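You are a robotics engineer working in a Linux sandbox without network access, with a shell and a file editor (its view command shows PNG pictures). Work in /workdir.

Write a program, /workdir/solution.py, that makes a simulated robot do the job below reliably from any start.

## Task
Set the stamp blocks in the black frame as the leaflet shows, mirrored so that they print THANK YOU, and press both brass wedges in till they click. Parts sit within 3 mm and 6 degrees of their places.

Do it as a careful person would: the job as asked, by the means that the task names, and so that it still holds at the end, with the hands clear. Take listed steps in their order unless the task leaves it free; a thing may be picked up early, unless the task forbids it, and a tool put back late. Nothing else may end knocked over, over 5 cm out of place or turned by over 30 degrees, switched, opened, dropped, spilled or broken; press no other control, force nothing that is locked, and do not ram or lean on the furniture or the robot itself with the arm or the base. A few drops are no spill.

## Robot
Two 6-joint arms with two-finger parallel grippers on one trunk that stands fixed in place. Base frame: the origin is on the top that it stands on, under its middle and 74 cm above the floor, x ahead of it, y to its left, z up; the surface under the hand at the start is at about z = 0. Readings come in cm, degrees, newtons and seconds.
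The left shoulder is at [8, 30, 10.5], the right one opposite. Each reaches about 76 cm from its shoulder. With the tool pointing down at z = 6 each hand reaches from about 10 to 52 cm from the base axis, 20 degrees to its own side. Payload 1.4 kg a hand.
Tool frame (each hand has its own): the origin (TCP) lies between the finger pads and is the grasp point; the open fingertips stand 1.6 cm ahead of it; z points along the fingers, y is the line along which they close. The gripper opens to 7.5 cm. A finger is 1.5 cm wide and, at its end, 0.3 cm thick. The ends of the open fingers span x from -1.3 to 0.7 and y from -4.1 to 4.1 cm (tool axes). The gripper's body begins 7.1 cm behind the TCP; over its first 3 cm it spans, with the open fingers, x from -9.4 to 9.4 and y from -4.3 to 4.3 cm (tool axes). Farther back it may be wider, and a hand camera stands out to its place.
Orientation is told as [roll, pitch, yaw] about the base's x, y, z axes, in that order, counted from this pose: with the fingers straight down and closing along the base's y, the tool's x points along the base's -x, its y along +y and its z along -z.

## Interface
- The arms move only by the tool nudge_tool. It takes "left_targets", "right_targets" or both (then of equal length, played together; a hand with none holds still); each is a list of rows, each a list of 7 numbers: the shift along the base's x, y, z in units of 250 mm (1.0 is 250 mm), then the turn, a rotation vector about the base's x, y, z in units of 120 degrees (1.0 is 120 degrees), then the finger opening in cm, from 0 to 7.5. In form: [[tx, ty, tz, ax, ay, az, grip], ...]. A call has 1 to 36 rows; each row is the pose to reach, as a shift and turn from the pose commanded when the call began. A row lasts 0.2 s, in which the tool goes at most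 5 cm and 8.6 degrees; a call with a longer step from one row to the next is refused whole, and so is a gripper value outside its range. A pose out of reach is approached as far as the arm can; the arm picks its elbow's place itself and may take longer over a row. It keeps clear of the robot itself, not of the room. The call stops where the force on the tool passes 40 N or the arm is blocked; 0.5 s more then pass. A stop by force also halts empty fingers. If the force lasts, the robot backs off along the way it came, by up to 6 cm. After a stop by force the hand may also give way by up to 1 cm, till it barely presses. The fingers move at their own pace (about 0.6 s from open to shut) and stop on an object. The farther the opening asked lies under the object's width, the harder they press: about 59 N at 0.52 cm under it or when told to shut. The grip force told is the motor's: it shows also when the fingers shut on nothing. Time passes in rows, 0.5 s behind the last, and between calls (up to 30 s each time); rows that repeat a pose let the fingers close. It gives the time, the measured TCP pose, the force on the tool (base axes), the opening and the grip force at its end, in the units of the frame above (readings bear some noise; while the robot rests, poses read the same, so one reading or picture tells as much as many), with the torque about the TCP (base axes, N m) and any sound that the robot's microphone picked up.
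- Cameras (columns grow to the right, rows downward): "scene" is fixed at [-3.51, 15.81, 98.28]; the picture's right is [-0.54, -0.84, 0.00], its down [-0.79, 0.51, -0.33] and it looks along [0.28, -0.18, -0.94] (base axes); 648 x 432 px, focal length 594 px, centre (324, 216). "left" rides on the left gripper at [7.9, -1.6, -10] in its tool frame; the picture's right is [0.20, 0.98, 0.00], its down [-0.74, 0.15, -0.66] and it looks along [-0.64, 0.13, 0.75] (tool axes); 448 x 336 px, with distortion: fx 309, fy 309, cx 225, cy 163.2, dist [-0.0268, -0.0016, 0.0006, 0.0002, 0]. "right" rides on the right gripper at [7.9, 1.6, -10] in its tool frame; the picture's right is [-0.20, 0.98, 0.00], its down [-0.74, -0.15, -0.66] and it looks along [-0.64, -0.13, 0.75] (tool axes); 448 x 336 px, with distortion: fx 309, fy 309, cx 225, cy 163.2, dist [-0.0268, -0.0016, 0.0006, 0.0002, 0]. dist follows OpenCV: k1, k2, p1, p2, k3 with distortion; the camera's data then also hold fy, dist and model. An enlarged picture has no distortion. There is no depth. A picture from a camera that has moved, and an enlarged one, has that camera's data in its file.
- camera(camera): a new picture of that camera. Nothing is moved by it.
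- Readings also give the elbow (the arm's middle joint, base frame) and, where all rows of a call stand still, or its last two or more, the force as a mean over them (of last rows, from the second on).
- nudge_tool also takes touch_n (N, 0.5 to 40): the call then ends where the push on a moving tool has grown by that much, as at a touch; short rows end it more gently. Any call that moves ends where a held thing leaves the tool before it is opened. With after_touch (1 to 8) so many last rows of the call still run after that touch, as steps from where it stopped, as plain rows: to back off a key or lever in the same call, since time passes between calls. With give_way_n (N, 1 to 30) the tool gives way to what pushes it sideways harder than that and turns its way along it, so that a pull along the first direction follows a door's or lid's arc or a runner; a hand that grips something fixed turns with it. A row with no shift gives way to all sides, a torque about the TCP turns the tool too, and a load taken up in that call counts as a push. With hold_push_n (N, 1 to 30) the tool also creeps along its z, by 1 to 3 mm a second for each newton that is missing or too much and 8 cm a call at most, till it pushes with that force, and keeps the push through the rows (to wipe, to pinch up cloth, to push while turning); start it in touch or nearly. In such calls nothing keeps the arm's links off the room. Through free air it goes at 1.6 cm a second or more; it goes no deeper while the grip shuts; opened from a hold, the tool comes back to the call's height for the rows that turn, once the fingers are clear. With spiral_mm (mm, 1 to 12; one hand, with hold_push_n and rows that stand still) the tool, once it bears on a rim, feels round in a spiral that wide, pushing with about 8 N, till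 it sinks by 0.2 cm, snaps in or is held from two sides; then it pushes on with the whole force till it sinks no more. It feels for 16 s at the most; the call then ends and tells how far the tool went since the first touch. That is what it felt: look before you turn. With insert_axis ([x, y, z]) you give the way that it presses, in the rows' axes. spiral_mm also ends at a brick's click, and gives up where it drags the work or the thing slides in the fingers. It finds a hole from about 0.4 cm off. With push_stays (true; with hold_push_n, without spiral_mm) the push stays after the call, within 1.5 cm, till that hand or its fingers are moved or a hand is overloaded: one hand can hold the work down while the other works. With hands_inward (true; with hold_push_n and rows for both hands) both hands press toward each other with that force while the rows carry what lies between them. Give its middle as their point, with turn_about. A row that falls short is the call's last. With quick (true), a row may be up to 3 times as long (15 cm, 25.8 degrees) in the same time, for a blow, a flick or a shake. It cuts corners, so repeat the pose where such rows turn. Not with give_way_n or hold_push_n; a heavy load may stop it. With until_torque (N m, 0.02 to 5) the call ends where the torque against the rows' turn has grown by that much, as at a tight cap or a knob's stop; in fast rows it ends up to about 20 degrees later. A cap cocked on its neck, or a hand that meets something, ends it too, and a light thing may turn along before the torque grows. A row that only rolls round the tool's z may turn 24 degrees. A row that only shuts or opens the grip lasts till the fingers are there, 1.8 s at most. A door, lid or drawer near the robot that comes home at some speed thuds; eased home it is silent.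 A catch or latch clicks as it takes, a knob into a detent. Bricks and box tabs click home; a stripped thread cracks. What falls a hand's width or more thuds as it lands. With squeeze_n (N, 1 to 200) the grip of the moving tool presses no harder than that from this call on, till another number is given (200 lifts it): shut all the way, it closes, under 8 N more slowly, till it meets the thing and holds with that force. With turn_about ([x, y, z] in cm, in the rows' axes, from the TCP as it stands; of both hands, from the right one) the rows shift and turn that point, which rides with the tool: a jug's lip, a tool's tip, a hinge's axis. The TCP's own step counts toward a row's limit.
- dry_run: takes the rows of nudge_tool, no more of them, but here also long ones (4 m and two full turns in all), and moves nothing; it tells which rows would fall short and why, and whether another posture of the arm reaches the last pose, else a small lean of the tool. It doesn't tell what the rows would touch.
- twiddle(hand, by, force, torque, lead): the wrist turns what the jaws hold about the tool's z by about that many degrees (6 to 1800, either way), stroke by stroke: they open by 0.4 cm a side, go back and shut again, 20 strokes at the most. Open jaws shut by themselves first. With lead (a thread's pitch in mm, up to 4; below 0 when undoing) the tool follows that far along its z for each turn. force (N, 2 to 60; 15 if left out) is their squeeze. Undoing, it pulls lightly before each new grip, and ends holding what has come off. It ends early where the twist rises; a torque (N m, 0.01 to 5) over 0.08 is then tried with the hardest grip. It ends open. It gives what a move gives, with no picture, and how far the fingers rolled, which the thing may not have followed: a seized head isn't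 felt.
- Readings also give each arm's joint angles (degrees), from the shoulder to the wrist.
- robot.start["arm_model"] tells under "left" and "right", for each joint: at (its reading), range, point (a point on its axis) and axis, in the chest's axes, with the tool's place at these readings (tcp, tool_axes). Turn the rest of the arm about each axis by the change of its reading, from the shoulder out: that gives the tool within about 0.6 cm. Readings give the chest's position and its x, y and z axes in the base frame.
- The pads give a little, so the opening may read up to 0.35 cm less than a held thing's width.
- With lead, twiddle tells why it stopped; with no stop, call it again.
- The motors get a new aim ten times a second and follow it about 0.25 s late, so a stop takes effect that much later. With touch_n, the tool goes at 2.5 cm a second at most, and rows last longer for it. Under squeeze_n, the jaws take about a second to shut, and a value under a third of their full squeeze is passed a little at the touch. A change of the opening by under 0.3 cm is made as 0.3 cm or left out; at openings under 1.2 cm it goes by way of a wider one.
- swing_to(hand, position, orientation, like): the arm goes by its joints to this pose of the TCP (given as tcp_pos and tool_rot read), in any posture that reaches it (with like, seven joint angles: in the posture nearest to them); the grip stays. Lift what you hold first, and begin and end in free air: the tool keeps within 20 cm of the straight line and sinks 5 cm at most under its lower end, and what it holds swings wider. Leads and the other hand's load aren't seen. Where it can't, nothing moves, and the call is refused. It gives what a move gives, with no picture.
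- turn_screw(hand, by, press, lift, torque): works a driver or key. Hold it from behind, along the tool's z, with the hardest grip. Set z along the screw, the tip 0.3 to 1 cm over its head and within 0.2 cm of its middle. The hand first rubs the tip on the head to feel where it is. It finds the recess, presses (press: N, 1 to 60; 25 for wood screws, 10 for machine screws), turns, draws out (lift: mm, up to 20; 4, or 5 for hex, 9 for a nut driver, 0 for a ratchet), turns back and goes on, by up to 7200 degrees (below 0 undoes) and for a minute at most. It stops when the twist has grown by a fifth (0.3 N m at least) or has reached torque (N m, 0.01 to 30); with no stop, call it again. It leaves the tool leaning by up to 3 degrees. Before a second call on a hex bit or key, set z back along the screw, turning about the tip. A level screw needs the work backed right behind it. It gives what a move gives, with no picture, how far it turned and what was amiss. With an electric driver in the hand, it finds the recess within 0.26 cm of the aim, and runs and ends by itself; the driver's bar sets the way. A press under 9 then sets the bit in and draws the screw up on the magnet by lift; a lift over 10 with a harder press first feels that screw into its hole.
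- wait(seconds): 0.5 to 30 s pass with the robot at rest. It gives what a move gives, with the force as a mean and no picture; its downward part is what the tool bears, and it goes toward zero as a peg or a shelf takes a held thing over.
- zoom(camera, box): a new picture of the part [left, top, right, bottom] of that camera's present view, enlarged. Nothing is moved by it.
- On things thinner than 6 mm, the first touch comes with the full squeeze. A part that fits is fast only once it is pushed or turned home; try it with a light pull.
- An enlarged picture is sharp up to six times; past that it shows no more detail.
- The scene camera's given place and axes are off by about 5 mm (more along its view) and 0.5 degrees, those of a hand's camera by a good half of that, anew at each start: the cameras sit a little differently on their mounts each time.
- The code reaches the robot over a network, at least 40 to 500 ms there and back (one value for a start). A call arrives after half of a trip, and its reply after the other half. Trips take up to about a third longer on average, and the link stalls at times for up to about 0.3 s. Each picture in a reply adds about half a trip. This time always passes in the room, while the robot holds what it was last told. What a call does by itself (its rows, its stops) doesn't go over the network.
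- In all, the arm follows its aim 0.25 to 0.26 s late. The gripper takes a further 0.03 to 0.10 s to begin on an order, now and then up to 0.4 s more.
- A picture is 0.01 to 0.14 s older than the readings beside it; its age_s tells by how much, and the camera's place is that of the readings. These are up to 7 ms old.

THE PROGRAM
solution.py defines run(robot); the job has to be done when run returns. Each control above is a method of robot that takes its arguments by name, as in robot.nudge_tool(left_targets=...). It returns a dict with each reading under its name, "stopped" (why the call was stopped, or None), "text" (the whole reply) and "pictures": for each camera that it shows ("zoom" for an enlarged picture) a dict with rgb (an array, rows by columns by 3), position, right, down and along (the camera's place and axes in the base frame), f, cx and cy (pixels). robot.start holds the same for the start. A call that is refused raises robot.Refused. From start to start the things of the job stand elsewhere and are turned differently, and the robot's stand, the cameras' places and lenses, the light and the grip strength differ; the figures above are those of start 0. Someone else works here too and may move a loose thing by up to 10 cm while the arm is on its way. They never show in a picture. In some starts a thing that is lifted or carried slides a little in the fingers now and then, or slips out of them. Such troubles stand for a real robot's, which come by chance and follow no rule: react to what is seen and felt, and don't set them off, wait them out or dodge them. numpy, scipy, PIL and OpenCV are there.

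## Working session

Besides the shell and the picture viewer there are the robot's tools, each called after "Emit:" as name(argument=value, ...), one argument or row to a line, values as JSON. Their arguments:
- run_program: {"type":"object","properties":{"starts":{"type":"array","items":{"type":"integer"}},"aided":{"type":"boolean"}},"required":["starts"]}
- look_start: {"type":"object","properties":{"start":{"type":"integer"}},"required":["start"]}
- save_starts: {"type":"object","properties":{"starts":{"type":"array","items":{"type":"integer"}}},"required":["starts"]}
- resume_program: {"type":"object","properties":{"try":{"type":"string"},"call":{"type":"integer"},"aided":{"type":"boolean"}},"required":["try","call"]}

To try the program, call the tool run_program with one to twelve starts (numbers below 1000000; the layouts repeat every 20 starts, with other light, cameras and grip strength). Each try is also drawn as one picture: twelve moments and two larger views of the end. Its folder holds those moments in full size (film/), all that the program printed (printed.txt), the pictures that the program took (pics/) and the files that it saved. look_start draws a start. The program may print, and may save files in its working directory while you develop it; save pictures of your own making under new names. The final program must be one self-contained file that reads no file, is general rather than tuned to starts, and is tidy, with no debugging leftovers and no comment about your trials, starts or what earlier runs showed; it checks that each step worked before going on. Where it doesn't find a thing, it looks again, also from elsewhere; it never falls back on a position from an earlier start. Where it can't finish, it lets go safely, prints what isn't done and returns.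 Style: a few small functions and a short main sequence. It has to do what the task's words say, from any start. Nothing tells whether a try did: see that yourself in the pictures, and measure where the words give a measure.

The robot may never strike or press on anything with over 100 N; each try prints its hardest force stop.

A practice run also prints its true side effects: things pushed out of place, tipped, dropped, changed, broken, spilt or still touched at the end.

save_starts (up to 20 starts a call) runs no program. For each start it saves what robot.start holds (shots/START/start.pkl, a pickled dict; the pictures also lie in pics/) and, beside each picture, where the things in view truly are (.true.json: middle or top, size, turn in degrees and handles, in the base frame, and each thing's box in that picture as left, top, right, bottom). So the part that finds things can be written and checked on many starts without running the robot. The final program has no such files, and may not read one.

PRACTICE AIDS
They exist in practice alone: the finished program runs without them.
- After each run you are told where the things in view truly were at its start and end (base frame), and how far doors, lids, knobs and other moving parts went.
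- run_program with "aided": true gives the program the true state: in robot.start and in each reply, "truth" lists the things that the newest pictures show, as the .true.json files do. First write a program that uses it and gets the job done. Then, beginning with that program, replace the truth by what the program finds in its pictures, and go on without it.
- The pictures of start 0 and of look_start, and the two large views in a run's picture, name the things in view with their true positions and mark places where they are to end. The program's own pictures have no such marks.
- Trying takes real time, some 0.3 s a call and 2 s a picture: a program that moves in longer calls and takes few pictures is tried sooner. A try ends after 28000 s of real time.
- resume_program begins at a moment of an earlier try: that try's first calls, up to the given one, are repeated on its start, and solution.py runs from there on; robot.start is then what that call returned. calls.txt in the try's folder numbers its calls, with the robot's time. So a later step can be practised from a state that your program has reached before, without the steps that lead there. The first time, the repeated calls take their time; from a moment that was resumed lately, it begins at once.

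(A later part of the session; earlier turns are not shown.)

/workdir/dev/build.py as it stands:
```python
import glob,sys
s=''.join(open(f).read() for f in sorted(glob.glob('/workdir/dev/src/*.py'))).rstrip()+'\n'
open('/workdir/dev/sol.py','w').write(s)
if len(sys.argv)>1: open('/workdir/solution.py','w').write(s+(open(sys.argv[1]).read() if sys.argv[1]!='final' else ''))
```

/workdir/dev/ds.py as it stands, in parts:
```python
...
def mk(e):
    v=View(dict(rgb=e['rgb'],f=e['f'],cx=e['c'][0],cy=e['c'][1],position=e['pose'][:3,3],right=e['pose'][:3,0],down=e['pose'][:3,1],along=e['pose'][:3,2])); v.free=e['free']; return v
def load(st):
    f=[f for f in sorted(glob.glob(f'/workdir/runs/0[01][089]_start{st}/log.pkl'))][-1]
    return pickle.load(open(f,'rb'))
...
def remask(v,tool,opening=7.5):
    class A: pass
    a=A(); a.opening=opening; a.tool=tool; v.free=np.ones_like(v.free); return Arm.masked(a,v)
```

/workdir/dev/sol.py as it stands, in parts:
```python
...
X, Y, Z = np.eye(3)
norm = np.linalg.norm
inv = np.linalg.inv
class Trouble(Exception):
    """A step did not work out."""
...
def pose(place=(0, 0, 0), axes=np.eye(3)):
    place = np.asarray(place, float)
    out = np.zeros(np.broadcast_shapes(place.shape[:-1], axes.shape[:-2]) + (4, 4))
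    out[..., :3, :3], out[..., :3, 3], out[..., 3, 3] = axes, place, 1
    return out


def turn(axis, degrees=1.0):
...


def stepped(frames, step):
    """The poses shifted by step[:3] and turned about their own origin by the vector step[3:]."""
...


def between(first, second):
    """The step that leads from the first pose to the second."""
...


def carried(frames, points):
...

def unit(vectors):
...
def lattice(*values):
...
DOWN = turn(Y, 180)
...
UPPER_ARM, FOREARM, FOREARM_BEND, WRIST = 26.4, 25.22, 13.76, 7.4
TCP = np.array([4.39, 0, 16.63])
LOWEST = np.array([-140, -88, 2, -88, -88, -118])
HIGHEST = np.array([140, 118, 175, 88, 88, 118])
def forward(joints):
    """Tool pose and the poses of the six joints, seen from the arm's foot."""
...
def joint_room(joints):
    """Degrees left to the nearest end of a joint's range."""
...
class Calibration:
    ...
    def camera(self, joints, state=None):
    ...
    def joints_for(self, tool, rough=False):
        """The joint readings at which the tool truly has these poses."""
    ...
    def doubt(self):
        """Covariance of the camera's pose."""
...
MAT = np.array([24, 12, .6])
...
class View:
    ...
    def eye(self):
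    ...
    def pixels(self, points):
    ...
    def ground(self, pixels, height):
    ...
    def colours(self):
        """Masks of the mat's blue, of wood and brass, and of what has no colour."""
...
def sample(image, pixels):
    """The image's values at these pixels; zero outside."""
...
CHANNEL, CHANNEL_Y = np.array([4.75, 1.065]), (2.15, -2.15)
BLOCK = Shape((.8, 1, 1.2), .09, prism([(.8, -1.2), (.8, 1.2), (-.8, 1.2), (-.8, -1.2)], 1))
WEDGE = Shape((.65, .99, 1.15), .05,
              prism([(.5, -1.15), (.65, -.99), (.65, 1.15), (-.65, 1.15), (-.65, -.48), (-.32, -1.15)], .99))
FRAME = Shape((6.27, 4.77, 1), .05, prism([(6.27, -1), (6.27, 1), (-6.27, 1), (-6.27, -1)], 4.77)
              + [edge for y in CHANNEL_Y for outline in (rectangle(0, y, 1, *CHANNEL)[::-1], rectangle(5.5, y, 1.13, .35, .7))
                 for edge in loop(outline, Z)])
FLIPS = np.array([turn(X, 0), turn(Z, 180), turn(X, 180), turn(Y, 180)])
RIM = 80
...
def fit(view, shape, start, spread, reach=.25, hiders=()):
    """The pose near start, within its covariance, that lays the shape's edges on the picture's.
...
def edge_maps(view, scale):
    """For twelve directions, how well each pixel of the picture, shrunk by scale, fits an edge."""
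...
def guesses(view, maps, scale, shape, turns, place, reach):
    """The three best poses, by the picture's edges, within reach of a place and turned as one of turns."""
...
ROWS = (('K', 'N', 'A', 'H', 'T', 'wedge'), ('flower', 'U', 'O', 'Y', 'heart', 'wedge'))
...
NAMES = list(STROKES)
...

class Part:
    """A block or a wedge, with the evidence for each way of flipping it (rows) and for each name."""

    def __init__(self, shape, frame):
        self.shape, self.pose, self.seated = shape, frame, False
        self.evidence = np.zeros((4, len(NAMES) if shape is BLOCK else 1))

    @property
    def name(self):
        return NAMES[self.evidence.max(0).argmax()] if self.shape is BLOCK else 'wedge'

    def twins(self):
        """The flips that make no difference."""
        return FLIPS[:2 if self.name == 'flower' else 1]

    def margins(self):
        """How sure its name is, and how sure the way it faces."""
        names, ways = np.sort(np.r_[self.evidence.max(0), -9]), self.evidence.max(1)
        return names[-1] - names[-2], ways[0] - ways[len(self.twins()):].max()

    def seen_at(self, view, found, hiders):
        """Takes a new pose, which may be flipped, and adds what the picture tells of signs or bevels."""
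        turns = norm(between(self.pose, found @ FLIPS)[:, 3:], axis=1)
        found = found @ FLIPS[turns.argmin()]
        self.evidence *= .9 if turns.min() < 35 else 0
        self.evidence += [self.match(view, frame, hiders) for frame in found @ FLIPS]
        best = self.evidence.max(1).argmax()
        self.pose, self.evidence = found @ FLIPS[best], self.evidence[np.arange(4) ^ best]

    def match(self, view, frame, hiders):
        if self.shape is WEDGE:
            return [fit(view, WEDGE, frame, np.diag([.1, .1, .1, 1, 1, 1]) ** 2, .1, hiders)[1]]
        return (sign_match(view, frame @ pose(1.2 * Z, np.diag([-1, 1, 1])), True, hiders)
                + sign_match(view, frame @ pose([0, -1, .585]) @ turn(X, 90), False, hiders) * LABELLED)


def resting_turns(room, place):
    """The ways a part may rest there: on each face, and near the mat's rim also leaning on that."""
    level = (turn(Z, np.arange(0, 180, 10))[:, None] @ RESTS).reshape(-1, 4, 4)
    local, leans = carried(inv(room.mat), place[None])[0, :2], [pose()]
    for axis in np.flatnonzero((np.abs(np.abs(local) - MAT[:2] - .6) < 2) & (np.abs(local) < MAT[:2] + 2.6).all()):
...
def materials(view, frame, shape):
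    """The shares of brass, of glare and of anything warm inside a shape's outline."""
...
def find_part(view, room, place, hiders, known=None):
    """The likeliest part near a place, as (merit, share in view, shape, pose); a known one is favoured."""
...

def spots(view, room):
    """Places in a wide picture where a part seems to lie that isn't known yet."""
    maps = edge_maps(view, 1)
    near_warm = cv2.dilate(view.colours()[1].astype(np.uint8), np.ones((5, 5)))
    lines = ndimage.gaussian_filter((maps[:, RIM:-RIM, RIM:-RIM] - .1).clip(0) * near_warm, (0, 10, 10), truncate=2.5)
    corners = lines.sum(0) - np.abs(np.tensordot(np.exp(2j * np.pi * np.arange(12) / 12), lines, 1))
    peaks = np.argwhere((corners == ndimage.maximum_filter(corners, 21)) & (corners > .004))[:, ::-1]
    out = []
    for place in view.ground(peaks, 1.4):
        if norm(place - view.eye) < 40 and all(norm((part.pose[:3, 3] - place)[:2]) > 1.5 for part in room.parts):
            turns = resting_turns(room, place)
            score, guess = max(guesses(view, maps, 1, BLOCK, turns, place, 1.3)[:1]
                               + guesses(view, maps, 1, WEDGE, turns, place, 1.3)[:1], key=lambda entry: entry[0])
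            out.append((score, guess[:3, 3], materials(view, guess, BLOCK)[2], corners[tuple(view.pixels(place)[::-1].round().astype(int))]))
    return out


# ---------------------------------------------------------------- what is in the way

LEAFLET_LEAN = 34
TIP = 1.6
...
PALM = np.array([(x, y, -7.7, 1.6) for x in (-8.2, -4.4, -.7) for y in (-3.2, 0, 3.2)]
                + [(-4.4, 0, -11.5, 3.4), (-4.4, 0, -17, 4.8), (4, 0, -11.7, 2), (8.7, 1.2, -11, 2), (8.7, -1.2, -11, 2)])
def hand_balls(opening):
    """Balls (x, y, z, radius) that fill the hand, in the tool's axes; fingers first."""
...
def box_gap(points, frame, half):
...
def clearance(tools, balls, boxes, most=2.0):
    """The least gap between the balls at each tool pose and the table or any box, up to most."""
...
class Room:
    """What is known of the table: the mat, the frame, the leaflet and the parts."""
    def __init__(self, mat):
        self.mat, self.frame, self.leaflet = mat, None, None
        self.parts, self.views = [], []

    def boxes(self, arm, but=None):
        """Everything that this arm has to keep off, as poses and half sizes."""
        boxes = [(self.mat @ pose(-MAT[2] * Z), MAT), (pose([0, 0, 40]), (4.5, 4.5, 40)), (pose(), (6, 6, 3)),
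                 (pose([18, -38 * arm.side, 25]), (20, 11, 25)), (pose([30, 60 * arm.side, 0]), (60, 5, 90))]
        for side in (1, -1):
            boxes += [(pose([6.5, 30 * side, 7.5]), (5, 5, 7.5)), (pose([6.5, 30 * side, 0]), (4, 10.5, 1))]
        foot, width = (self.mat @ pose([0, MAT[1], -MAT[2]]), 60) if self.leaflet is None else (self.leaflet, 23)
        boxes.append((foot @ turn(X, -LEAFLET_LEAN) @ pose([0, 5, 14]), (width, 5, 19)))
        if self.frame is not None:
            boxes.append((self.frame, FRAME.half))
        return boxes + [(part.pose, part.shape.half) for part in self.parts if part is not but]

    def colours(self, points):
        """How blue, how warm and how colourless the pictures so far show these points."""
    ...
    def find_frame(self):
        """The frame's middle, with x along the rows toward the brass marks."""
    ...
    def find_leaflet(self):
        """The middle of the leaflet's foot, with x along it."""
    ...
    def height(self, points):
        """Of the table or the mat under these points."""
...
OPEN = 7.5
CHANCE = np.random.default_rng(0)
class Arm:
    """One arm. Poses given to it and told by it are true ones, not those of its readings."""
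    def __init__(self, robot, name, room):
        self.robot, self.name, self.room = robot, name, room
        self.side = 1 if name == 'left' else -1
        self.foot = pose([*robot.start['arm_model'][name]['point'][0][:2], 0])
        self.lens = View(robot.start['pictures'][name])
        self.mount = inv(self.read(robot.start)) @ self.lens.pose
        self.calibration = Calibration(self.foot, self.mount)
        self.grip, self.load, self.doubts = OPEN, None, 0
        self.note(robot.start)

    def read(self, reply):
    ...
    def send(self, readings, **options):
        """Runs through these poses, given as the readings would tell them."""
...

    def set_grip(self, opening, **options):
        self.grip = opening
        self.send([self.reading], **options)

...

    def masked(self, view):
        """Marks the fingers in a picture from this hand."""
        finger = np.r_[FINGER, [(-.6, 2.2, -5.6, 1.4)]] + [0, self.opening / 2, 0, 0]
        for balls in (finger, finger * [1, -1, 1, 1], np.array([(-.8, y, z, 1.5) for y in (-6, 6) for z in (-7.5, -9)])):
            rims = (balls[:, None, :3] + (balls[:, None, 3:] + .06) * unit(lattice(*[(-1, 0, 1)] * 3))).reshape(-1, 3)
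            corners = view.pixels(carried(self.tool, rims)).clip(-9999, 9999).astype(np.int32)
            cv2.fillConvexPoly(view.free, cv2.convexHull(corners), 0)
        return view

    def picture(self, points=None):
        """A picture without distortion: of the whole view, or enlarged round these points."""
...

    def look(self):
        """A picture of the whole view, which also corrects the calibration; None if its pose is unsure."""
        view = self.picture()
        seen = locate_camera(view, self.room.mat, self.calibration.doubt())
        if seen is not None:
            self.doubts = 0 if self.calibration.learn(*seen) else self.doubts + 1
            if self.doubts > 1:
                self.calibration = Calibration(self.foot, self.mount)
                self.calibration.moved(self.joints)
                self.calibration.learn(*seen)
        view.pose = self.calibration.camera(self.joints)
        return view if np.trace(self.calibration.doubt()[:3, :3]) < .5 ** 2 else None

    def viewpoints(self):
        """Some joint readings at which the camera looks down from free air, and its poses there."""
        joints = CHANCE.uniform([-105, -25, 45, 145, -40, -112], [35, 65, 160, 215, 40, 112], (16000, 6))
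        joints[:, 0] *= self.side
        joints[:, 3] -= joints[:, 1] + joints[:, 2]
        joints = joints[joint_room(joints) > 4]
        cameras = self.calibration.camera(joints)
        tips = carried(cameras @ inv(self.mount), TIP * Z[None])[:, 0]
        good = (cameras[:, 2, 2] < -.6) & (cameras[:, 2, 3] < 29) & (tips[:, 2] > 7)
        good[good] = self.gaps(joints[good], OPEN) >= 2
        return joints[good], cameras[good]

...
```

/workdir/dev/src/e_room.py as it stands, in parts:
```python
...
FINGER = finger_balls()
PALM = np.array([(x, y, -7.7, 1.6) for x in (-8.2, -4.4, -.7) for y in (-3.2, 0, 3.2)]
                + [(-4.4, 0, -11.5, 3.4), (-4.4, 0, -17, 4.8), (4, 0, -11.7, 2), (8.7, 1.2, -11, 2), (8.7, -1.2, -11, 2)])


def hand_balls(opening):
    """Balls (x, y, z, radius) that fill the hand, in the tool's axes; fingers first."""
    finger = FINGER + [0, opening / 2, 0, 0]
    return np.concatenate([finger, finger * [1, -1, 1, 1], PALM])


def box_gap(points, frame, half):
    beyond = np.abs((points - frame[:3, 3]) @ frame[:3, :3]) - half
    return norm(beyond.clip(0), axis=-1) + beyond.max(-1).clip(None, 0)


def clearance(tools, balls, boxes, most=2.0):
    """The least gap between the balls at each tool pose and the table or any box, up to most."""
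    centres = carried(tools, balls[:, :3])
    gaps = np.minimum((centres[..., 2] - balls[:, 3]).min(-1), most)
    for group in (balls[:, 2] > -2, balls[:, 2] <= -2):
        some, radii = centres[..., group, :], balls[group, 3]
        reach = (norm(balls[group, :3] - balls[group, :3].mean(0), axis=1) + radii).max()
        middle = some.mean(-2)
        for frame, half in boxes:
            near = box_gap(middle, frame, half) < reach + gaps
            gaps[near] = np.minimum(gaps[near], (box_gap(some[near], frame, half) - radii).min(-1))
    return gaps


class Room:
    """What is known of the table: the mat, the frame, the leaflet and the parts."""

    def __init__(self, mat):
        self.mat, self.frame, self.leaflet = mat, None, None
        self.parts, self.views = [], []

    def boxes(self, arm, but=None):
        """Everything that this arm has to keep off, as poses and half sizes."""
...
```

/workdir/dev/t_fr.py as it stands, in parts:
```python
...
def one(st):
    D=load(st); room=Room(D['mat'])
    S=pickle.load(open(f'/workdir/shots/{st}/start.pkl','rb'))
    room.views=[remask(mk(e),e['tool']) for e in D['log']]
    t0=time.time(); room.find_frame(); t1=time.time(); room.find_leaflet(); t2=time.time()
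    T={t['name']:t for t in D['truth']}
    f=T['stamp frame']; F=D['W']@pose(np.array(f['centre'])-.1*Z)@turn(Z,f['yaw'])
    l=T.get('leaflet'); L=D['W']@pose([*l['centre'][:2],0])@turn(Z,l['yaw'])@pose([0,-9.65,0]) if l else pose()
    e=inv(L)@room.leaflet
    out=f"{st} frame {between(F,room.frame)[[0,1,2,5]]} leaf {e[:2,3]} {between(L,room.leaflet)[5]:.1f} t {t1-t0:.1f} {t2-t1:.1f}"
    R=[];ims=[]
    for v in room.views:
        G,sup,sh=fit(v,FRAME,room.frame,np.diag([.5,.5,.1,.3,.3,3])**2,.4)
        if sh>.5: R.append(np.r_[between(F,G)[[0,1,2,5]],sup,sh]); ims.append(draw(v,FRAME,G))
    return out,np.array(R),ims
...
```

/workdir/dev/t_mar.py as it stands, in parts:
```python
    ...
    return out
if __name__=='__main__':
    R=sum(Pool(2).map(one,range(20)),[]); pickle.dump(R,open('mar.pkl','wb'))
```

```bash
cd /workdir
python3 - <<'E'
p='/workdir/dev/src/b_kin.py'; s=open(p).read()
s=s.replace("LOWEST = np.array([-140, -88, 2, -88, -88, -118])","LOWEST = np.array([-140, -88, 22, -88, -88, -118])")
open(p,'w').write(s)

p='/workdir/dev/src/d_parts.py'; s=open(p).read()
a=s.index('def spots(')
s=s[:a]+'''def spots(view, room):
    """Places in a wide picture where a part seems to lie that isn't known yet."""
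    maps, (_, warm, plain) = edge_maps(view, 1), view.colours()
    near_warm = cv2.dilate(warm.astype(np.uint8), np.ones((5, 5)))
    lines = ndimage.gaussian_filter((maps[:, RIM:-RIM, RIM:-RIM] - .1).clip(0) * near_warm, (0, 10, 10), truncate=2.5)
    corners = lines.sum(0) - np.abs(np.tensordot(np.exp(2j * np.pi * np.arange(12) / 12), lines, 1))
    peaks = np.argwhere((corners == ndimage.maximum_filter(corners, 21)) & (corners > .2))[:, ::-1]
    for place in view.ground(peaks, 1.4):
        around = view.pixels(carried(pose(place) @ turn(Z, np.arange(0, 360, 15)), 2.8 * X[None]))
        if (norm(place - view.eye) > 40 or sample(np.float32(plain), around).sum() > .65 * sample(view.free, around).sum()
                or any(norm((part.pose[:3, 3] - place)[:2]) < 1.5 for part in room.parts)):
            continue
        turns = resting_turns(room, place)
        score, guess = max((guesses(view, maps, 1, shape, turns, place, 1.3)[0] for shape in (BLOCK, WEDGE)), key=lambda entry: entry[0])
        if score > 1.2 and materials(view, guess, BLOCK)[2] > .3:
            yield guess[:3, 3]


'''
a=s.index('class Part:'); b=s.index('    def match(')
s=s[:a]+'''class Part:
    """A block or a wedge, with the evidence for each way of flipping it (rows) and for each name."""

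    def __init__(self, shape, frame):
        self.shape, self.pose, self.seated = shape, frame, False
        self.evidence = np.zeros((4, len(NAMES) if shape is BLOCK else 1))
        self.seen_from = np.zeros((0, 3))

    @property
    def place(self):
        return self.pose[:3, 3]

    @property
    def name(self):
        """Its name, or None while that is in doubt."""
        if self.shape is WEDGE:
            return 'wedge'
        names = self.evidence.max(0)
        return NAMES[names.argmax()] if np.diff(np.sort(names)[-2:])[0] > .35 else None

    @property
    def twins(self):
        """The flips that make no difference."""
        return FLIPS[:2 if self.name == 'flower' else 1]

    @property
    def sure(self):
        """Whether its name and the way it faces are beyond doubt."""
        ways = self.evidence.max(1)
        return self.name is not None and ways[0] - ways[len(self.twins):].max() > (.3 if self.shape is BLOCK else .5)

    def novelty(self, eyes):
        """How much a look from each of these points might add, from 0 to 1."""
        toward = unit(carried(inv(self.pose), eyes))
        telling = np.abs(toward[:, 1]).clip(0, .5) + np.abs(toward[:, 2]).clip(0, .5)
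        return telling * norm(toward[:, None] - self.seen_from, axis=2).min(1, initial=1)

    def seen_at(self, view, found, hiders):
        """Takes a new pose, which may be flipped, and adds what the picture tells of signs or bevels."""
        turns = norm(between(self.pose, found @ FLIPS)[:, 3:], axis=1)
        found = found @ FLIPS[turns.argmin()]
        self.evidence *= .9 if turns.min() < 35 else 0
        self.evidence += [self.match(view, frame, hiders) for frame in found @ FLIPS]
        best = self.evidence.max(1).argmax()
        self.pose, self.evidence = found @ FLIPS[best], self.evidence[np.arange(4) ^ best]
        self.seen_from = np.r_[self.seen_from, unit(carried(inv(found), view.eye[None]))] @ FLIPS[best, :3, :3]

'''+s[b:]
open(p,'w').write(s)

p='/workdir/dev/src/e_room.py'; s=open(p).read()
s=s.replace('''        if self.frame is not None:
            boxes.append((self.frame, FRAME.half))
        return boxes + [(part.pose, part.shape.half) for part in self.parts if part is not but]
''','''        return boxes + ([] if self.frame is None else [(self.frame, FRAME.half)]) + self.solids(but)

    def solids(self, but=None):
        return [(part.pose, part.shape.half) for part in self.parts if part is not but]
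''')
s=s.replace("self.parts, self.views = [], []","self.parts, self.views, self.busy = [], [], None")
open(p,'w').write(s)

p='/workdir/dev/src/f_arm.py'; s=open(p).read()
a=s.index('    def set_grip('); b=s.index('    def masked(')
s=s[:a]+'''    def set_grip(self, opening):
        self.grip = opening
        self.send([self.reading])

    def readings_for(self, tools):
        joints = self.calibration.joints_for(tools)
        if joint_room(joints).min() < -2:
            raise Trouble('a pose is out of reach')
        return self.foot @ forward(joints)[0]

    def follow(self, path, pace):
        """Runs along closely spaced readings, easing in and out; pace is the share of the top speed."""
        steps = between(path[:-1], path[1:])
        way = np.r_[0, np.maximum(norm(steps[:, :3], axis=1) / 4, norm(steps[:, 3:], axis=1) / 7).cumsum()] / pace
        marks = way[-1] * np.sin(np.linspace(0, np.pi / 2, int(way[-1] * np.pi / 2) + 2)[1:]) ** 2
        rows = path[np.r_[np.searchsorted(way, marks[:-1]), -1, -1]]
        for piece in np.array_split(rows, len(rows) // 24 + 1):
            self.send(piece)
            if self.reply['stopped']:
                raise Trouble('the hand was stopped')

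    def reach(self, tool, within=.3):
        """Goes straight to a pose close by and corrects till it is within so many centimetres."""
        for _ in range(5):
            step = between(self.reading, self.readings_for(tool))
            self.follow(stepped(self.reading, np.linspace(0, 1, 100)[:, None] * step), .3)
            error = between(self.tool, tool)
            if max(norm(error[:3]), norm(error[3:]) / 10) < within:
                return

    def gaps(self, joints):
        """How far hand, load and forearm keep off everything at these joint readings, up to 3 cm."""
        tools, links = forward(joints + self.calibration.state[2])
        foot, boxes = stepped(self.foot, self.calibration.state[0]), self.room.boxes(self, self.load)
        balls = hand_balls(self.opening if self.load else OPEN)
        if self.load:
            balls = np.r_[balls, [[*self.hold[:3, 3], 1.7]]]
        forearm = np.array([(0, 0, 0, 4.5), (0, 0, -7, 4), (0, 0, -14, 4)])
        return np.minimum(clearance(foot @ tools, balls, boxes + [(pose(), (99, 99, 2))], 3),
                          clearance(foot @ links[..., 3, :, :] @ turn(Y, 180 - FOREARM_BEND - joints[..., 3]), forearm, boxes, 3))

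    def travel(self, joints):
        """Goes to these joint readings in an arc through free air, once the other arm is parked."""
        if self.room.busy not in (None, self):
            self.room.busy.park()
        self.room.busy = self

        def paths(bends, count):
            shares = np.linspace(0, 1, count)[:, None, None]
            return self.joints + shares * (joints - self.joints) + np.sin(np.pi * shares) ** .6 * bends

        span = min(1, np.abs(joints - self.joints).max() / 25)
        need = self.gaps(np.array([self.joints, joints])) - .3
        need = np.minimum(need + span * np.c_[0:8:25j, 8:0:25j], 2.2).min(1)[:, None]
        bends = np.outer([0, 4, 8, 13], [0, -span, 0, 0, 0, 0])
        for spread in (3, 6, 12, 24, None):
            tried = paths(bends, 25)
            spare = np.minimum(self.gaps(tried) - need, joint_room(tried) + 2).min(0).clip(None, 0)
            if spare.max() == 0 or spread is None:
                break
            bends = bends[spare.argmax()] + spread * CHANCE.normal(size=(100, 6)) * np.linspace(0, 1, 100)[:, None]
        if spare.max() < -1.5:
            raise Trouble('there is no free way')
        self.follow(self.foot @ forward(paths(bends[spare.argmax()], 1000)[:, 0])[0], 1)

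    def park(self):
        self.travel(self.calibration.joints_for(pose([25, 39 * self.side, 10.5]) @ DOWN))
        self.room.busy = None

'''+s[b:]
s=s.replace("self.grip, self.load, self.doubts = OPEN, None, 0","self.grip, self.load, self.hold, self.doubts = OPEN, None, None, 0")
s=s.replace("good[good] = self.gaps(joints[good], OPEN) >= 2","good[good] = self.gaps(joints[good]) >= 2.2")
s=s.replace('''    def look(self):''','''    def close_up(self, place):
        across = self.calibration.camera(self.joints)[:3, :2].T
        return self.picture(place + 2.6 * np.r_[across, -across])

    def look(self):''')
open(p,'w').write(s)
E
cat > dev/src/g_scan.py <<'E'
# ---------------------------------------------------------------- finding the parts

CELLS = lattice(np.arange(4, 54, 2.), np.arange(-40, 41, 2.), [.5])


def measure(arm, place, known=None):
    """Looks closely at a place and gives the part there, brought up to date, or None."""
    room, view = arm.room, arm.close_up(place)
    hiders = room.solids(but=known)
    merit, share, shape, found = find_part(view, room, place, hiders, known)
    if merit < .55 or share < .65 or any(part.seated and norm(part.place - found[:3, 3]) < 1.2 for part in room.parts):
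        return None
    there = [part for part in room.parts if norm(part.place - found[:3, 3]) < 1.2 or part is known]
    part = next((part for part in there if part.shape is shape), None) or Part(shape, found)
    part.seen_at(view, found, hiders)
    stale = there + [other for other in room.parts if shape is BLOCK and part.name and other.name == part.name and not other.seated]
    room.parts = [other for other in room.parts if other not in stale] + [part]
    return part


def scan(arm):
    """Looks round from where the hand is, notes new parts and looks again at doubtful ones."""
    view = arm.look()
    if view is not None:
        for part in list(arm.room.parts):
            if not part.sure and arm.sights(view.pose[None], part.place[None]) * part.novelty(view.eye[None]) > .25:
                measure(arm, part.place, part)
        for place in spots(view, arm.room):
            measure(arm, place)
    return view


def survey(arms, done, near=None):
    """Looks over the table with both hands, first near a place if one is given, until done() or all is seen."""
    room = arms[0].room
    wanted = np.ones(len(CELLS)) if near is None else .3 + 4 * (norm(CELLS - near, axis=1) < 13)
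    on_mat = room.height(CELLS) > 0
    for arm in sorted(arms, key=lambda arm: arm is not room.busy):
        own = (CELLS[:, 1] * arm.side > -1) | (arm is not room.busy)
        for _ in range(11):
            joints, cameras = arm.viewpoints()
            sights = arm.sights(cameras, CELLS)
            gains, grid = sights @ (wanted * own), sights @ on_mat
            settled_in = np.trace(arm.calibration.covariance[12:18, 12:18]) < 1.5
            best = (gains * (np.clip(grid / 20, .6, 1) if settled_in else np.clip(grid / 60, .1, 1))
                    / (1 + np.abs(joints - arm.joints).max(1) / 200)).argmax()
            if done() or gains[best] < 8:
                break
            arm.grip = OPEN
            arm.travel(joints[best])
            view = scan(arm)
            if view is not None:
                room.views.append(view)
                bare = sample(np.float32(~view.colours()[2]), view.pixels(CELLS))
                wanted *= 1 - arm.sights(view.pose[None], CELLS)[0] * (.6 + .4 * bare)


def look_at(arms, place, worth):
    """Brings a hand's camera to where it shows a place well; worth rates the camera's places."""
    options = []
    for arm in arms:
        joints, cameras = arm.viewpoints()
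        eyes = cameras[:, :3, 3]
        merits = (arm.sights(cameras, place + lattice(*[(-1.5, 1.5)] * 2, [0])).min(1) * worth(eyes) / (15 + norm(eyes - place, axis=1))
                  / (1 + np.abs(joints - arm.joints).max(1) / 300) * (1 if arm is arm.room.busy else .7))
        options.append((merits.max(), arm, joints[merits.argmax()]))
    _, arm, joints = max(options, key=lambda option: option[0])
    arm.grip = OPEN
    arm.travel(joints)
    return arm


def examine(arms, part):
    """Looks at a doubtful part from up to three new sides; forgets it if it isn't there."""
    room, misses = arms[0].room, 0
    for _ in range(3):
        if part.sure or part not in room.parts:
            return
        arm = look_at(arms, part.place, part.novelty)
        arm.look()
        if measure(arm, part.place, part) is None:
            misses += 1
            part.seen_from = np.r_[part.seen_from, unit(carried(inv(part.pose), arm.calibration.camera(arm.joints)[None, :3, 3]))]
            if misses > 1:
                room.parts.remove(part)


def measure_frame(arm, view):
    """Corrects the frame's pose by a picture; tells whether it showed enough."""
    room = arm.room
    found, _, share = fit(view, FRAME, room.frame, np.diag([.5, .5, .02, .1, .1, 3]) ** 2, .4, room.solids())
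    if share > .3:
        room.frame = stepped(room.frame, between(room.frame, found) * [1, 1, 0, 0, 0, 1])
    return share > .3


E
cat > dev/src/h_plan.py <<'E'
# ---------------------------------------------------------------- planning grips and stops

JAWS = 3.0
HOVER = 4.0
STOP_COST = 2.5


def grips(shape):
    """Tool poses in a part's axes, and what each costs for the little that its pads cover."""
    closings = np.array([turn(Z, angle) for angle in (0, 180, 90, -90)])
    axes = (closings[:, None] @ turn(Y, np.arange(0, 360, 15)) @ DOWN @ pose([-.07, 0, -1.1])).reshape(2, -1, 4, 4)
    tools = np.concatenate([(pose(lattice((-.35, 0, .35), [0], (0, .55, .8)))[:, None] @ axes[0]).reshape(-1, 4, 4),
                            (pose(lattice([0], (-.3, 0, .3), (0, .4)))[:, None] @ axes[1]).reshape(-1, 4, 4)])
    x, z = lattice(np.arange(-3, .7, .1), np.arange(-1.5, TIP, .1)).T
    pad = np.c_[x, 0 * x, z][x > -.55 - .9 * (TIP - z)]
    covered = (np.abs(carried(tools, pad)) < shape.half).all(-1).sum(1) * .01
    return tools[covered > .7], .8 / covered[covered > .7]


GRIPS = {shape: grips(shape) for shape in (BLOCK, WEDGE)}


def backed_off(tools, distance=HOVER):
    return pose(distance * unit(Z - tools[..., :3, 2])) @ tools


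def strain(arm, tools, boxes):
    """What it costs to have the hand at these poses; infinite where it can't be there."""
    lean = np.degrees(np.arccos(np.clip(-tools[..., 2, 2], -1, 1)))
    cost, ok = (lean / 45) ** 2, lean < 56
    if ok.any():
        room_left = np.minimum(*(joint_room(arm.calibration.joints_for(at, rough=True)) for at in (tools[ok], backed_off(tools[ok]))))
        cost[ok] += 4 * (1 - room_left.clip(0, 18) / 18) ** 2
        ok[ok] = room_left > 3
    if ok.any():
        gaps = np.minimum(clearance(tools[ok], hand_balls(JAWS), boxes), clearance(tools[ok], PALM, boxes) - 1)
        cost[ok] += .1 / gaps.clip(.05, .7)
        ok[ok] = gaps > .12
    return np.where(ok, cost, np.inf)


def seating_strain(arm, part, slot, tools):
    """The same for setting a part in its slot, held by these grips; the fingers must not touch its neighbour."""
    boxes = arm.room.boxes(arm, part)
    boxes += [(other.pose, other.shape.half + [-.15, .9, 0]) for other in arm.room.parts
              if other.seated and norm(other.place - slot[:3, 3]) < 2.5]
    cost = strain(arm, slot @ part.twins[:, None] @ tools, boxes)
    return np.where(np.abs(tools[:, 1, 1]) > .9, 1.5 * cost, np.inf)


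def stops(room, part):
    """Poses on free spots of the mat: upright or, for a part that is head down, also lying."""
    places = carried(room.mat, lattice(np.arange(-20, 20.1, 2), np.arange(-9, 9.1, 2), [1.2]))
    boxes = room.solids(part) + [(room.frame, FRAME.half)]
    gaps = np.min([box_gap(places, *box) for box in boxes], 0)
    merits, chosen = gaps.clip(0, 4.5) - norm(places - (room.frame[:3, 3] + part.place) / 2, axis=1) / 20, []
    for _ in range(10):
        chosen.append(places[merits.argmax()])
        merits[norm(places - chosen[-1], axis=1) < 6] -= 3
    rests = [pose()] + ([turn(X, 90), turn(X, -90), turn(Y, 90), turn(Y, -90)] if part.pose[2, 2] < -.3 else [])
    frames = (pose(np.array(chosen))[:, None, None] @ turn(Z, np.arange(0, 360, 20))[:, None] @ np.array(rests)).reshape(-1, 4, 4)
    frames[:, 2, 3] = MAT[2] + np.abs(frames[:, 2, :3]) @ part.shape.half
    return frames


def onward(arms, part, slot, frames):
    """What it still costs to get a part from each of these stops into its slot."""
    tools, weakness = GRIPS[part.shape]
    best = 12 + 4 * (1 - frames[:, 2, 2]) + norm(frames[:, :3, 3] - slot[:3, 3], axis=1) / 10
    for arm in arms:
        last = weakness + seating_strain(arm, part, slot, tools).min(0)
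        good = np.argsort(last)[:24]
        best = np.minimum(best, (strain(arm, frames[:, None] @ tools[good], arm.room.boxes(arm, part)) + last[good]).min(1))
    return STOP_COST + best


def choose_grip(arms, part, slot):
    """The arm and the tool pose with which to take a part for the cheapest way to its slot."""
    tools, weakness = GRIPS[part.shape]
    boxes = [arm.room.boxes(arm, part) for arm in arms]
    above = backed_off(part.pose @ tools)
    here = np.array([weakness + strain(arm, part.pose @ tools, obstacles)
                     + (norm(between(arm.tool, above) / [5, 5, 5, 30, 30, 30], axis=1)).clip(0, .6)
                     for arm, obstacles in zip(arms, boxes)])
    total = here + (np.array([seating_strain(arm, part, slot, tools).min(0) for arm in arms]) if part.sure else np.inf)
    if total.min() > here.min() + STOP_COST + 1:
        frames = stops(arms[0].room, part)
        rest = onward(arms, part, slot, frames)[:, None]
        for arm, obstacles, first, row in zip(arms, boxes, here, total):
            able = np.isfinite(first)
            row[able] = np.minimum(row[able], first[able] + (strain(arm, frames[:, None] @ tools[able], obstacles) + rest).min(0))
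    if np.isinf(total.min()):
        raise Trouble('there is no room for the fingers')
    side, best = np.unravel_index(total.argmin(), total.shape)
    return arms[side], part.pose @ tools[best]


def choose_place(arms, arm, slot):
    """Where to take the part in the hand, and whether that is its slot."""
    part, grip = arm.load, inv(arm.hold)[None]
    direct = seating_strain(arm, part, slot, grip)[:, 0] if part.sure else np.array([np.inf])
    if direct.min() > STOP_COST + 1:
        frames = stops(arm.room, part)
        total = strain(arm, frames @ grip, arm.room.boxes(arm, part)) + onward(arms, part, slot, frames)
        if total.min() < direct.min():
            return frames[total.argmin()], False
    if np.isinf(direct.min()):
        raise Trouble('the part cannot be set down')
    return slot @ part.twins[direct.argmin()], True


E
python3 dev/build.py; cat > dev/t_plan.py <<'E'
from ds import *
from multiprocessing import Pool
import sol
cv2.setNumThreads(1)
class R: pass
def true_part(t,W):
    """pose guess from truth (lying parts: from fits)"""
def world(st):
    D=load(st); S=pickle.load(open(f'/workdir/shots/{st}/start.pkl','rb')); r=R(); r.start=S
    room=Room(D['mat']); room.views=[remask(mk(e),e['tool']) for e in D['log']]; room.find_frame(); room.find_leaflet()
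    last={}
    for x in pickle.load(open('mar.pkl','rb')):
        if x['st']==st and not x['rej']: last[x['i']]=x
    for x in last.values():
        p=Part(WEDGE if x['name']=='wedge' else BLOCK,D['W']@x['pose']); p.evidence=x['ev']; p.evidence[0,NAMES.index(x['name']) if p.shape is BLOCK else 0]+=2; room.parts.append(p)
    return room,[Arm(r,n,room) for n in ('left','right')]
def one(st):
    room,arms=world(st); out=[]; loose=list(room.parts)
    for row,y in zip(ROWS,CHANNEL_Y):
        for k,name in enumerate(row):
            c=[p for p in loose if p.name==name] or [p for p in loose if p.shape is (WEDGE if k==5 else BLOCK) and p.name=='K']
            slot=room.frame@pose([-3.95+1.6*k,y,1.2] if k<5 else [4,y,1.15])
            if not c:
                p=Part(BLOCK,slot); p.seated=True; room.parts.append(p); continue
            p=c[0]; loose.remove(p); s=f'{name}'; t0=time.time()
            for n in range(5):
                try:
                    arm,tool=choose_grip(arms,p,slot); arm.load=p; arm.hold=inv(tool)@p.pose
                    goal,fin=choose_place(arms,arm,slot); T=goal@inv(arm.hold); arm.load=None
                except Trouble as e: s+=' !!'+str(e)+str(p.place); break
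                ln=lambda T: np.degrees(np.arccos(-T[2,2].clip(-1,1)))*np.sign(-T[2,0])
                s+=f' {arm.name[0]}{ln(tool):.0f}>{ln(T):.0f}'; p.pose=goal
                if fin: break
            p.pose=slot; p.seated=True; out.append((s,n,time.time()-t0))
    return out
if __name__=='__main__':
    print({k.half[0]:len(v[0]) for k,v in GRIPS.items()})
    O=Pool(2).map(one,range(20))
    for st,o in enumerate(O): print(st,' | '.join(x[0] for x in o))
    A=np.array([x[1:] for o in O for x in o]); print(np.bincount(A[:,0].astype(int)),A[:,1].mean(),A[:,1].max())
E
cd dev;  time OMP_NUM_THREADS=1 OPENBLAS_NUM_THREADS=1 python3 t_plan.py
```

```text
{np.float64(0.8): 720, np.float64(0.65): 718}/workdir/dev/sol.py:712: RuntimeWarning: Mean of empty slice.
  reach = (norm(balls[group, :3] - balls[group, :3].mean(0), axis=1) + radii).max()
numpy/_core/_methods.py:136: RuntimeWarning: invalid value encountered in divide
  ret = um.true_divide(
/workdir/dev/sol.py:712: RuntimeWarning: Mean of empty slice.
  reach = (norm(balls[group, :3] - balls[group, :3].mean(0), axis=1) + radii).max()
numpy/_core/_methods.py:136: RuntimeWarning: invalid value encountered in divide
  ret = um.true_divide(
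multiprocessing.pool.RemoteTraceback: 
"""
Traceback (most recent call last):
  File "/workdir/dev/t_plan.py", line 28, in one
    arm,tool=choose_grip(arms,p,slot); arm.load=p; arm.hold=inv(tool)@p.pose
             ~~~~~~~~~~~^^^^^^^^^^^^^
  File "/workdir/dev/sol.py", line 1116, in choose_grip
    here = np.array([weakness + strain(arm, part.pose @ tools, obstacles)
                                ~~~~~~^^^^^^^^^^^^^^^^^^^^^^^^^^^^^^^^^^^
  File "/workdir/dev/sol.py", line 1070, in strain
    gaps = np.minimum(clearance(tools[ok], hand_balls(JAWS), boxes), clearance(tools[ok], PALM, boxes) - 1)
                                                                     ~~~~~~~~~^^^^^^^^^^^^^^^^^^^^^^^^
  File "/workdir/dev/sol.py", line 712, in clearance
    reach = (norm(balls[group, :3] - balls[group, :3].mean(0), axis=1) + radii).max()
ValueError: zero-size array to reduction operation maximum which has no identity
"""

The above exception was the direct cause of the following exception:

Traceback (most recent call last):
  File "/workdir/dev/t_plan.py", line 38, in <module>
    O=Pool(2).map(one,range(20))
ValueError: zero-size array to reduction operation maximum which has no identity

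real	0m11.766s
user	0m17.718s
sys	0m0.372s
```

```bash
cd /workdir && python3 - <<'E'
p='/workdir/dev/src/e_room.py'; s=open(p).read()
a=s.index('def hand_balls'); b=s.index('def box_gap')
s=s[:a]+'''def fingers(opening):
    """Balls (x, y, z, radius) that fill both fingers, in the tool's axes."""
    finger = FINGER + [0, opening / 2, 0, 0]
    return np.concatenate([finger, finger * [1, -1, 1, 1]])


'''+s[b:]
a=s.index('def clearance'); b=s.index('class Room')
s=s[:a]+'''def clearance(tools, balls, boxes, most):
    """The least gap between the balls at each tool pose and the table or any box, up to most."""
    centres, radii = carried(tools, balls[:, :3]), balls[:, 3]
    gaps = np.minimum((centres[..., 2] - radii).min(-1), most)
    middles, reach = centres.mean(-2), (norm(balls[:, :3] - balls[:, :3].mean(0), axis=1) + radii).max()
    for frame, half in boxes:
        near = box_gap(middles, frame, half) < reach + gaps
        gaps[near] = np.minimum(gaps[near], (box_gap(centres[near], frame, half) - radii).min(-1))
    return gaps


'''+s[b:]
s=s.replace('''

def fingers(''','''FOREARM_BALLS = np.array([(0, 0, 0, 4.5), (0, 0, -7, 4), (0, 0, -14, 4)])


def fingers(''').replace('''(8.7, -1.2, -11, 2)])
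FOREARM_BALLS''','''(8.7, -1.2, -11, 2)])
FOREARM_BALLS''')
open(p,'w').write(s)
p='/workdir/dev/src/f_arm.py'; s=open(p).read()
a=s.index('        balls = hand_balls('); b=s.index('    def travel(')
s=s[:a]+'''        balls = np.r_[fingers(self.opening), [[*self.hold[:3, 3], 1.7]]] if self.load else fingers(OPEN)
        wrists = links[..., 3, :, :] @ turn(Y, 180 - FOREARM_BEND - joints[..., 3])
        return np.min([clearance(foot @ tools, balls, boxes + [(pose(), (99, 99, 2))], 3),
                       clearance(foot @ tools, PALM, boxes, 3), clearance(foot @ wrists, FOREARM_BALLS, boxes, 3)], 0)

'''+s[b:]
open(p,'w').write(s)
p='/workdir/dev/src/h_plan.py'; s=open(p).read()
s=s.replace("clearance(tools[ok], hand_balls(JAWS), boxes), clearance(tools[ok], PALM, boxes) - 1)","clearance(tools[ok], fingers(JAWS), boxes, .7), clearance(tools[ok], PALM, boxes, 1.7) - 1)")
s=s.replace("gaps.clip(.05, .7)","gaps.clip(.05)")
open(p,'w').write(s)
E
python3 dev/build.py; grep -n -B3 -A3 FOREARM_BALLS dev/src/e_room.py; cd dev;  time OMP_NUM_THREADS=1 OPENBLAS_NUM_THREADS=1 python3 t_plan.py 2>&1 | tail -30
```

```text
16-FINGER = finger_balls()
17-PALM = np.array([(x, y, -7.7, 1.6) for x in (-8.2, -4.4, -.7) for y in (-3.2, 0, 3.2)]
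18-                + [(-4.4, 0, -11.5, 3.4), (-4.4, 0, -17, 4.8), (4, 0, -11.7, 2), (8.7, 1.2, -11, 2), (8.7, -1.2, -11, 2)])
19:FOREARM_BALLS = np.array([(0, 0, 0, 4.5), (0, 0, -7, 4), (0, 0, -14, 4)])
20-
21-
22-def fingers(opening):
{np.float64(0.8): 720, np.float64(0.65): 718}
0 K l15>15 | N l15>15 | A r15>15 | H l-0>0 | T r30>30 | wedge l45>-45 r15>15 | flower r15>15 | U l0>0 l0>0 | O r15>15 | Y l0>0 l15>15 | heart l45>-45 l15>15 | wedge l45>-45 l15>15
1 K l15>15 l15>15 | N r15>15 | A l15>15 l15>15 | H l15>15 | T l15>15 | wedge l41>-30 l15>15 | flower l0>0 | U r15>15 | O r15>15 | Y l0>0 l15>15 | heart r15>15 | wedge r45>-45 r15>15
2 K l0>0 | N l0>0 l0>0 | A l15>15 | H !!there is no room for the fingers[12.09 25.99  0.8 ] | T l-0>0 | wedge !!there is no room for the fingers[13.38 29.83  0.97] | flower l15>15 | U l-0>0 | Y r15>15 | wedge !!there is no room for the fingers[37.47 30.12  1.25]
3 K l-0>0 | N r15>15 | A l0>0 | H l0>0 | T l-0>0 | wedge l45>-45 l15>15 | flower r15>15 | U l15>15 | O l-0>0 | heart r0>0 l0>0 | wedge !!there is no room for the fingers[16.62 15.96  1.25]
4 K !!there is no room for the fingers[ 47.69 -13.29   1.  ] | A l15>15 | H l15>15 | T r15>15 | wedge r45>-45 | flower r-0>0 | U l15>15 | O r15>15 | Y !!there is no room for the fingers[ 40.42 -32.42   1.  ] | heart r15>15 | wedge !!there is no room for the fingers[40.13 18.99  0.88]
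5 K r-0>0 | N l15>15 | A r15>15 | H l15>15 | T !!there is no room for the fingers[36.56 19.5   1.  ] | wedge !!there is no room for the fingers[26.27 18.01  1.14] | flower l15>15 | U r15>15 | O l-0>0 l15>15 | Y r15>15 | heart r15>15 | wedge l45>-45 l15>15
6 K r15>15 | N l-0>0 l0>0 | A l15>15 | H l-0>0 l15>15 | T l-15>-15 l15>15 | wedge !!there is no room for the fingers[11.39 19.76  1.25] | U l0>0 | O l15>15 | Y r-0>0 l0>0 | heart r45>-45 r15>15 | wedge !!there is no room for the fingers[15.2  11.39  1.25]
7 K r15>15 | N r15>15 | A l15>15 | H l-0>0 l15>15 | T l15>15 | wedge l45>-45 l15>15 | flower l0>0 | U l15>15 | O r20>0 l15>15 | Y l0>0 l15>15 | heart l15>15 | wedge !!there is no room for the fingers[25.17 21.77  1.25]
8 K r15>15 | N r15>15 | A r0>0 l15>15 | H l15>15 | T l15>15 | wedge r36>-45 r15>15 | flower l15>15 | U l0>0 | O r15>15 | Y r45>-45 r15>15 | heart l15>15
9 K l15>15 | N r15>15 | A !!there is no room for the fingers[45.56 -3.26  1.  ] | H r30>30 | T l15>15 | wedge !!there is no room for the fingers[22.82  3.87  1.25] | flower r15>15 | U l15>15 | O l-0>0 | Y l15>15 | wedge l38>-30 l0>0
10 K l15>15 | N r15>15 | A l30>30 | H l15>15 | T l0>0 l15>15 | wedge !!there is no room for the fingers[14.29 21.43  1.1 ] | flower !!there is no room for the fingers[ 24.77 -28.82   0.8 ] | U r15>15 | O r-0>0 l15>15 | heart l0>0 | wedge l45>-45 l15>15
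11 K r0>0 | N r0>0 l15>15 | A r15>15 | H l15>15 | T l45>-45 r15>15 | wedge l11>-15 !!there is no room for the fingers[35.5  -5.25  1.25] | flower r-0>0 | U r15>15 | O !!there is no room for the fingers[ 12.53 -24.21   1.  ] | Y r-30>-30 l15>15 | heart r0>0 l15>15 | wedge !!there is no room for the fingers[ 22.34 -27.34   1.25]
12 K !!there is no room for the fingers[46.01  9.21  1.  ] | N r-0>0 r15>15 | A r15>15 l15>15 | T r45>45 | wedge !!there is no room for the fingers[28.95 11.32  1.25] | flower r15>15 | U r15>15 | O r0>0 l15>15 | Y !!there is no room for the fingers[17.99 12.89  1.  ] | heart l30>30 | wedge r45>-45 r15>15
13 K r30>30 | N !!there is no room for the fingers[ 48.23 -14.64   0.8 ] | A r15>15 | H l15>15 | T l15>15 | wedge l41>-45 l15>15 | flower r15>15 | U l-0>0 | O r15>15 | Y r-0>0 r15>15 | heart r0>0 l15>15 | wedge r45>-45 r15>15
14 K l0>0 r0>0 | N r21>30 | A r15>15 | H l15>15 | T r15>15 | wedge l45>-45 l15>15 | flower r0>0 | U r15>15 | Y r0>0 l15>15 | heart r15>15 | wedge r45>-45
15 K r-0>0 r15>15 | N r15>15 | H l-0>0 l15>15 | T r-0>0 r15>15 | wedge !!there is no room for the fingers[31.06 16.17  1.25] | flower r0>0 | U r15>15 | O l15>15 | heart r-0>0 l15>15 | wedge l45>-45 l15>15
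16 K !!there is no room for the fingers[23.03 23.6   1.4 ] | N l15>15 | A l0>0 | H !!there is no room for the fingers[26.34 34.64  1.  ] | T !!there is no room for the fingers[17.23 29.79  1.  ] | wedge !!there is no room for the fingers[18.8  -1.34  1.11] | flower l15>15 | U l0>0 | O l-0>0 | Y r45>-45 l15>15 | heart r15>15
17 K r15>15 | N l15>15 | A r15>15 | T l0>0 l15>15 | wedge !!there is no room for the fingers[23.46 24.05  1.25] | flower r15>15 | U l-0>0 l0>0 | O l15>15 | Y l30>30 | heart r-0>0 l15>15 | wedge l45>-45 r15>15
18 K r15>15 | N l-0>0 | A l0>0 l0>0 | H l15>15 | T l15>15 | wedge !!there is no room for the fingers[10.76  9.75  1.25] | flower r-0>0 | U r15>15 | O l0>0 l0>0 | Y l-0>0 | heart r-0>0 l0>0 | wedge !!there is no room for the fingers[ 19.98 -18.93   1.25]
19 K l0>0 | N r0>0 l15>15 | A r15>15 | H l15>15 | T l15>15 | wedge !!there is no room for the fingers[26.79 21.48  1.25] | flower r15>15 | U l-0>0 | O r15>15 | heart l15>15 | wedge !!there is no room for the fingers[ 15.08 -18.06   1.31]
[164  61] 0.11495098749796549 0.8276293277740479
real	0m44.854s
user	1m13.294s
sys	0m0.953s
```

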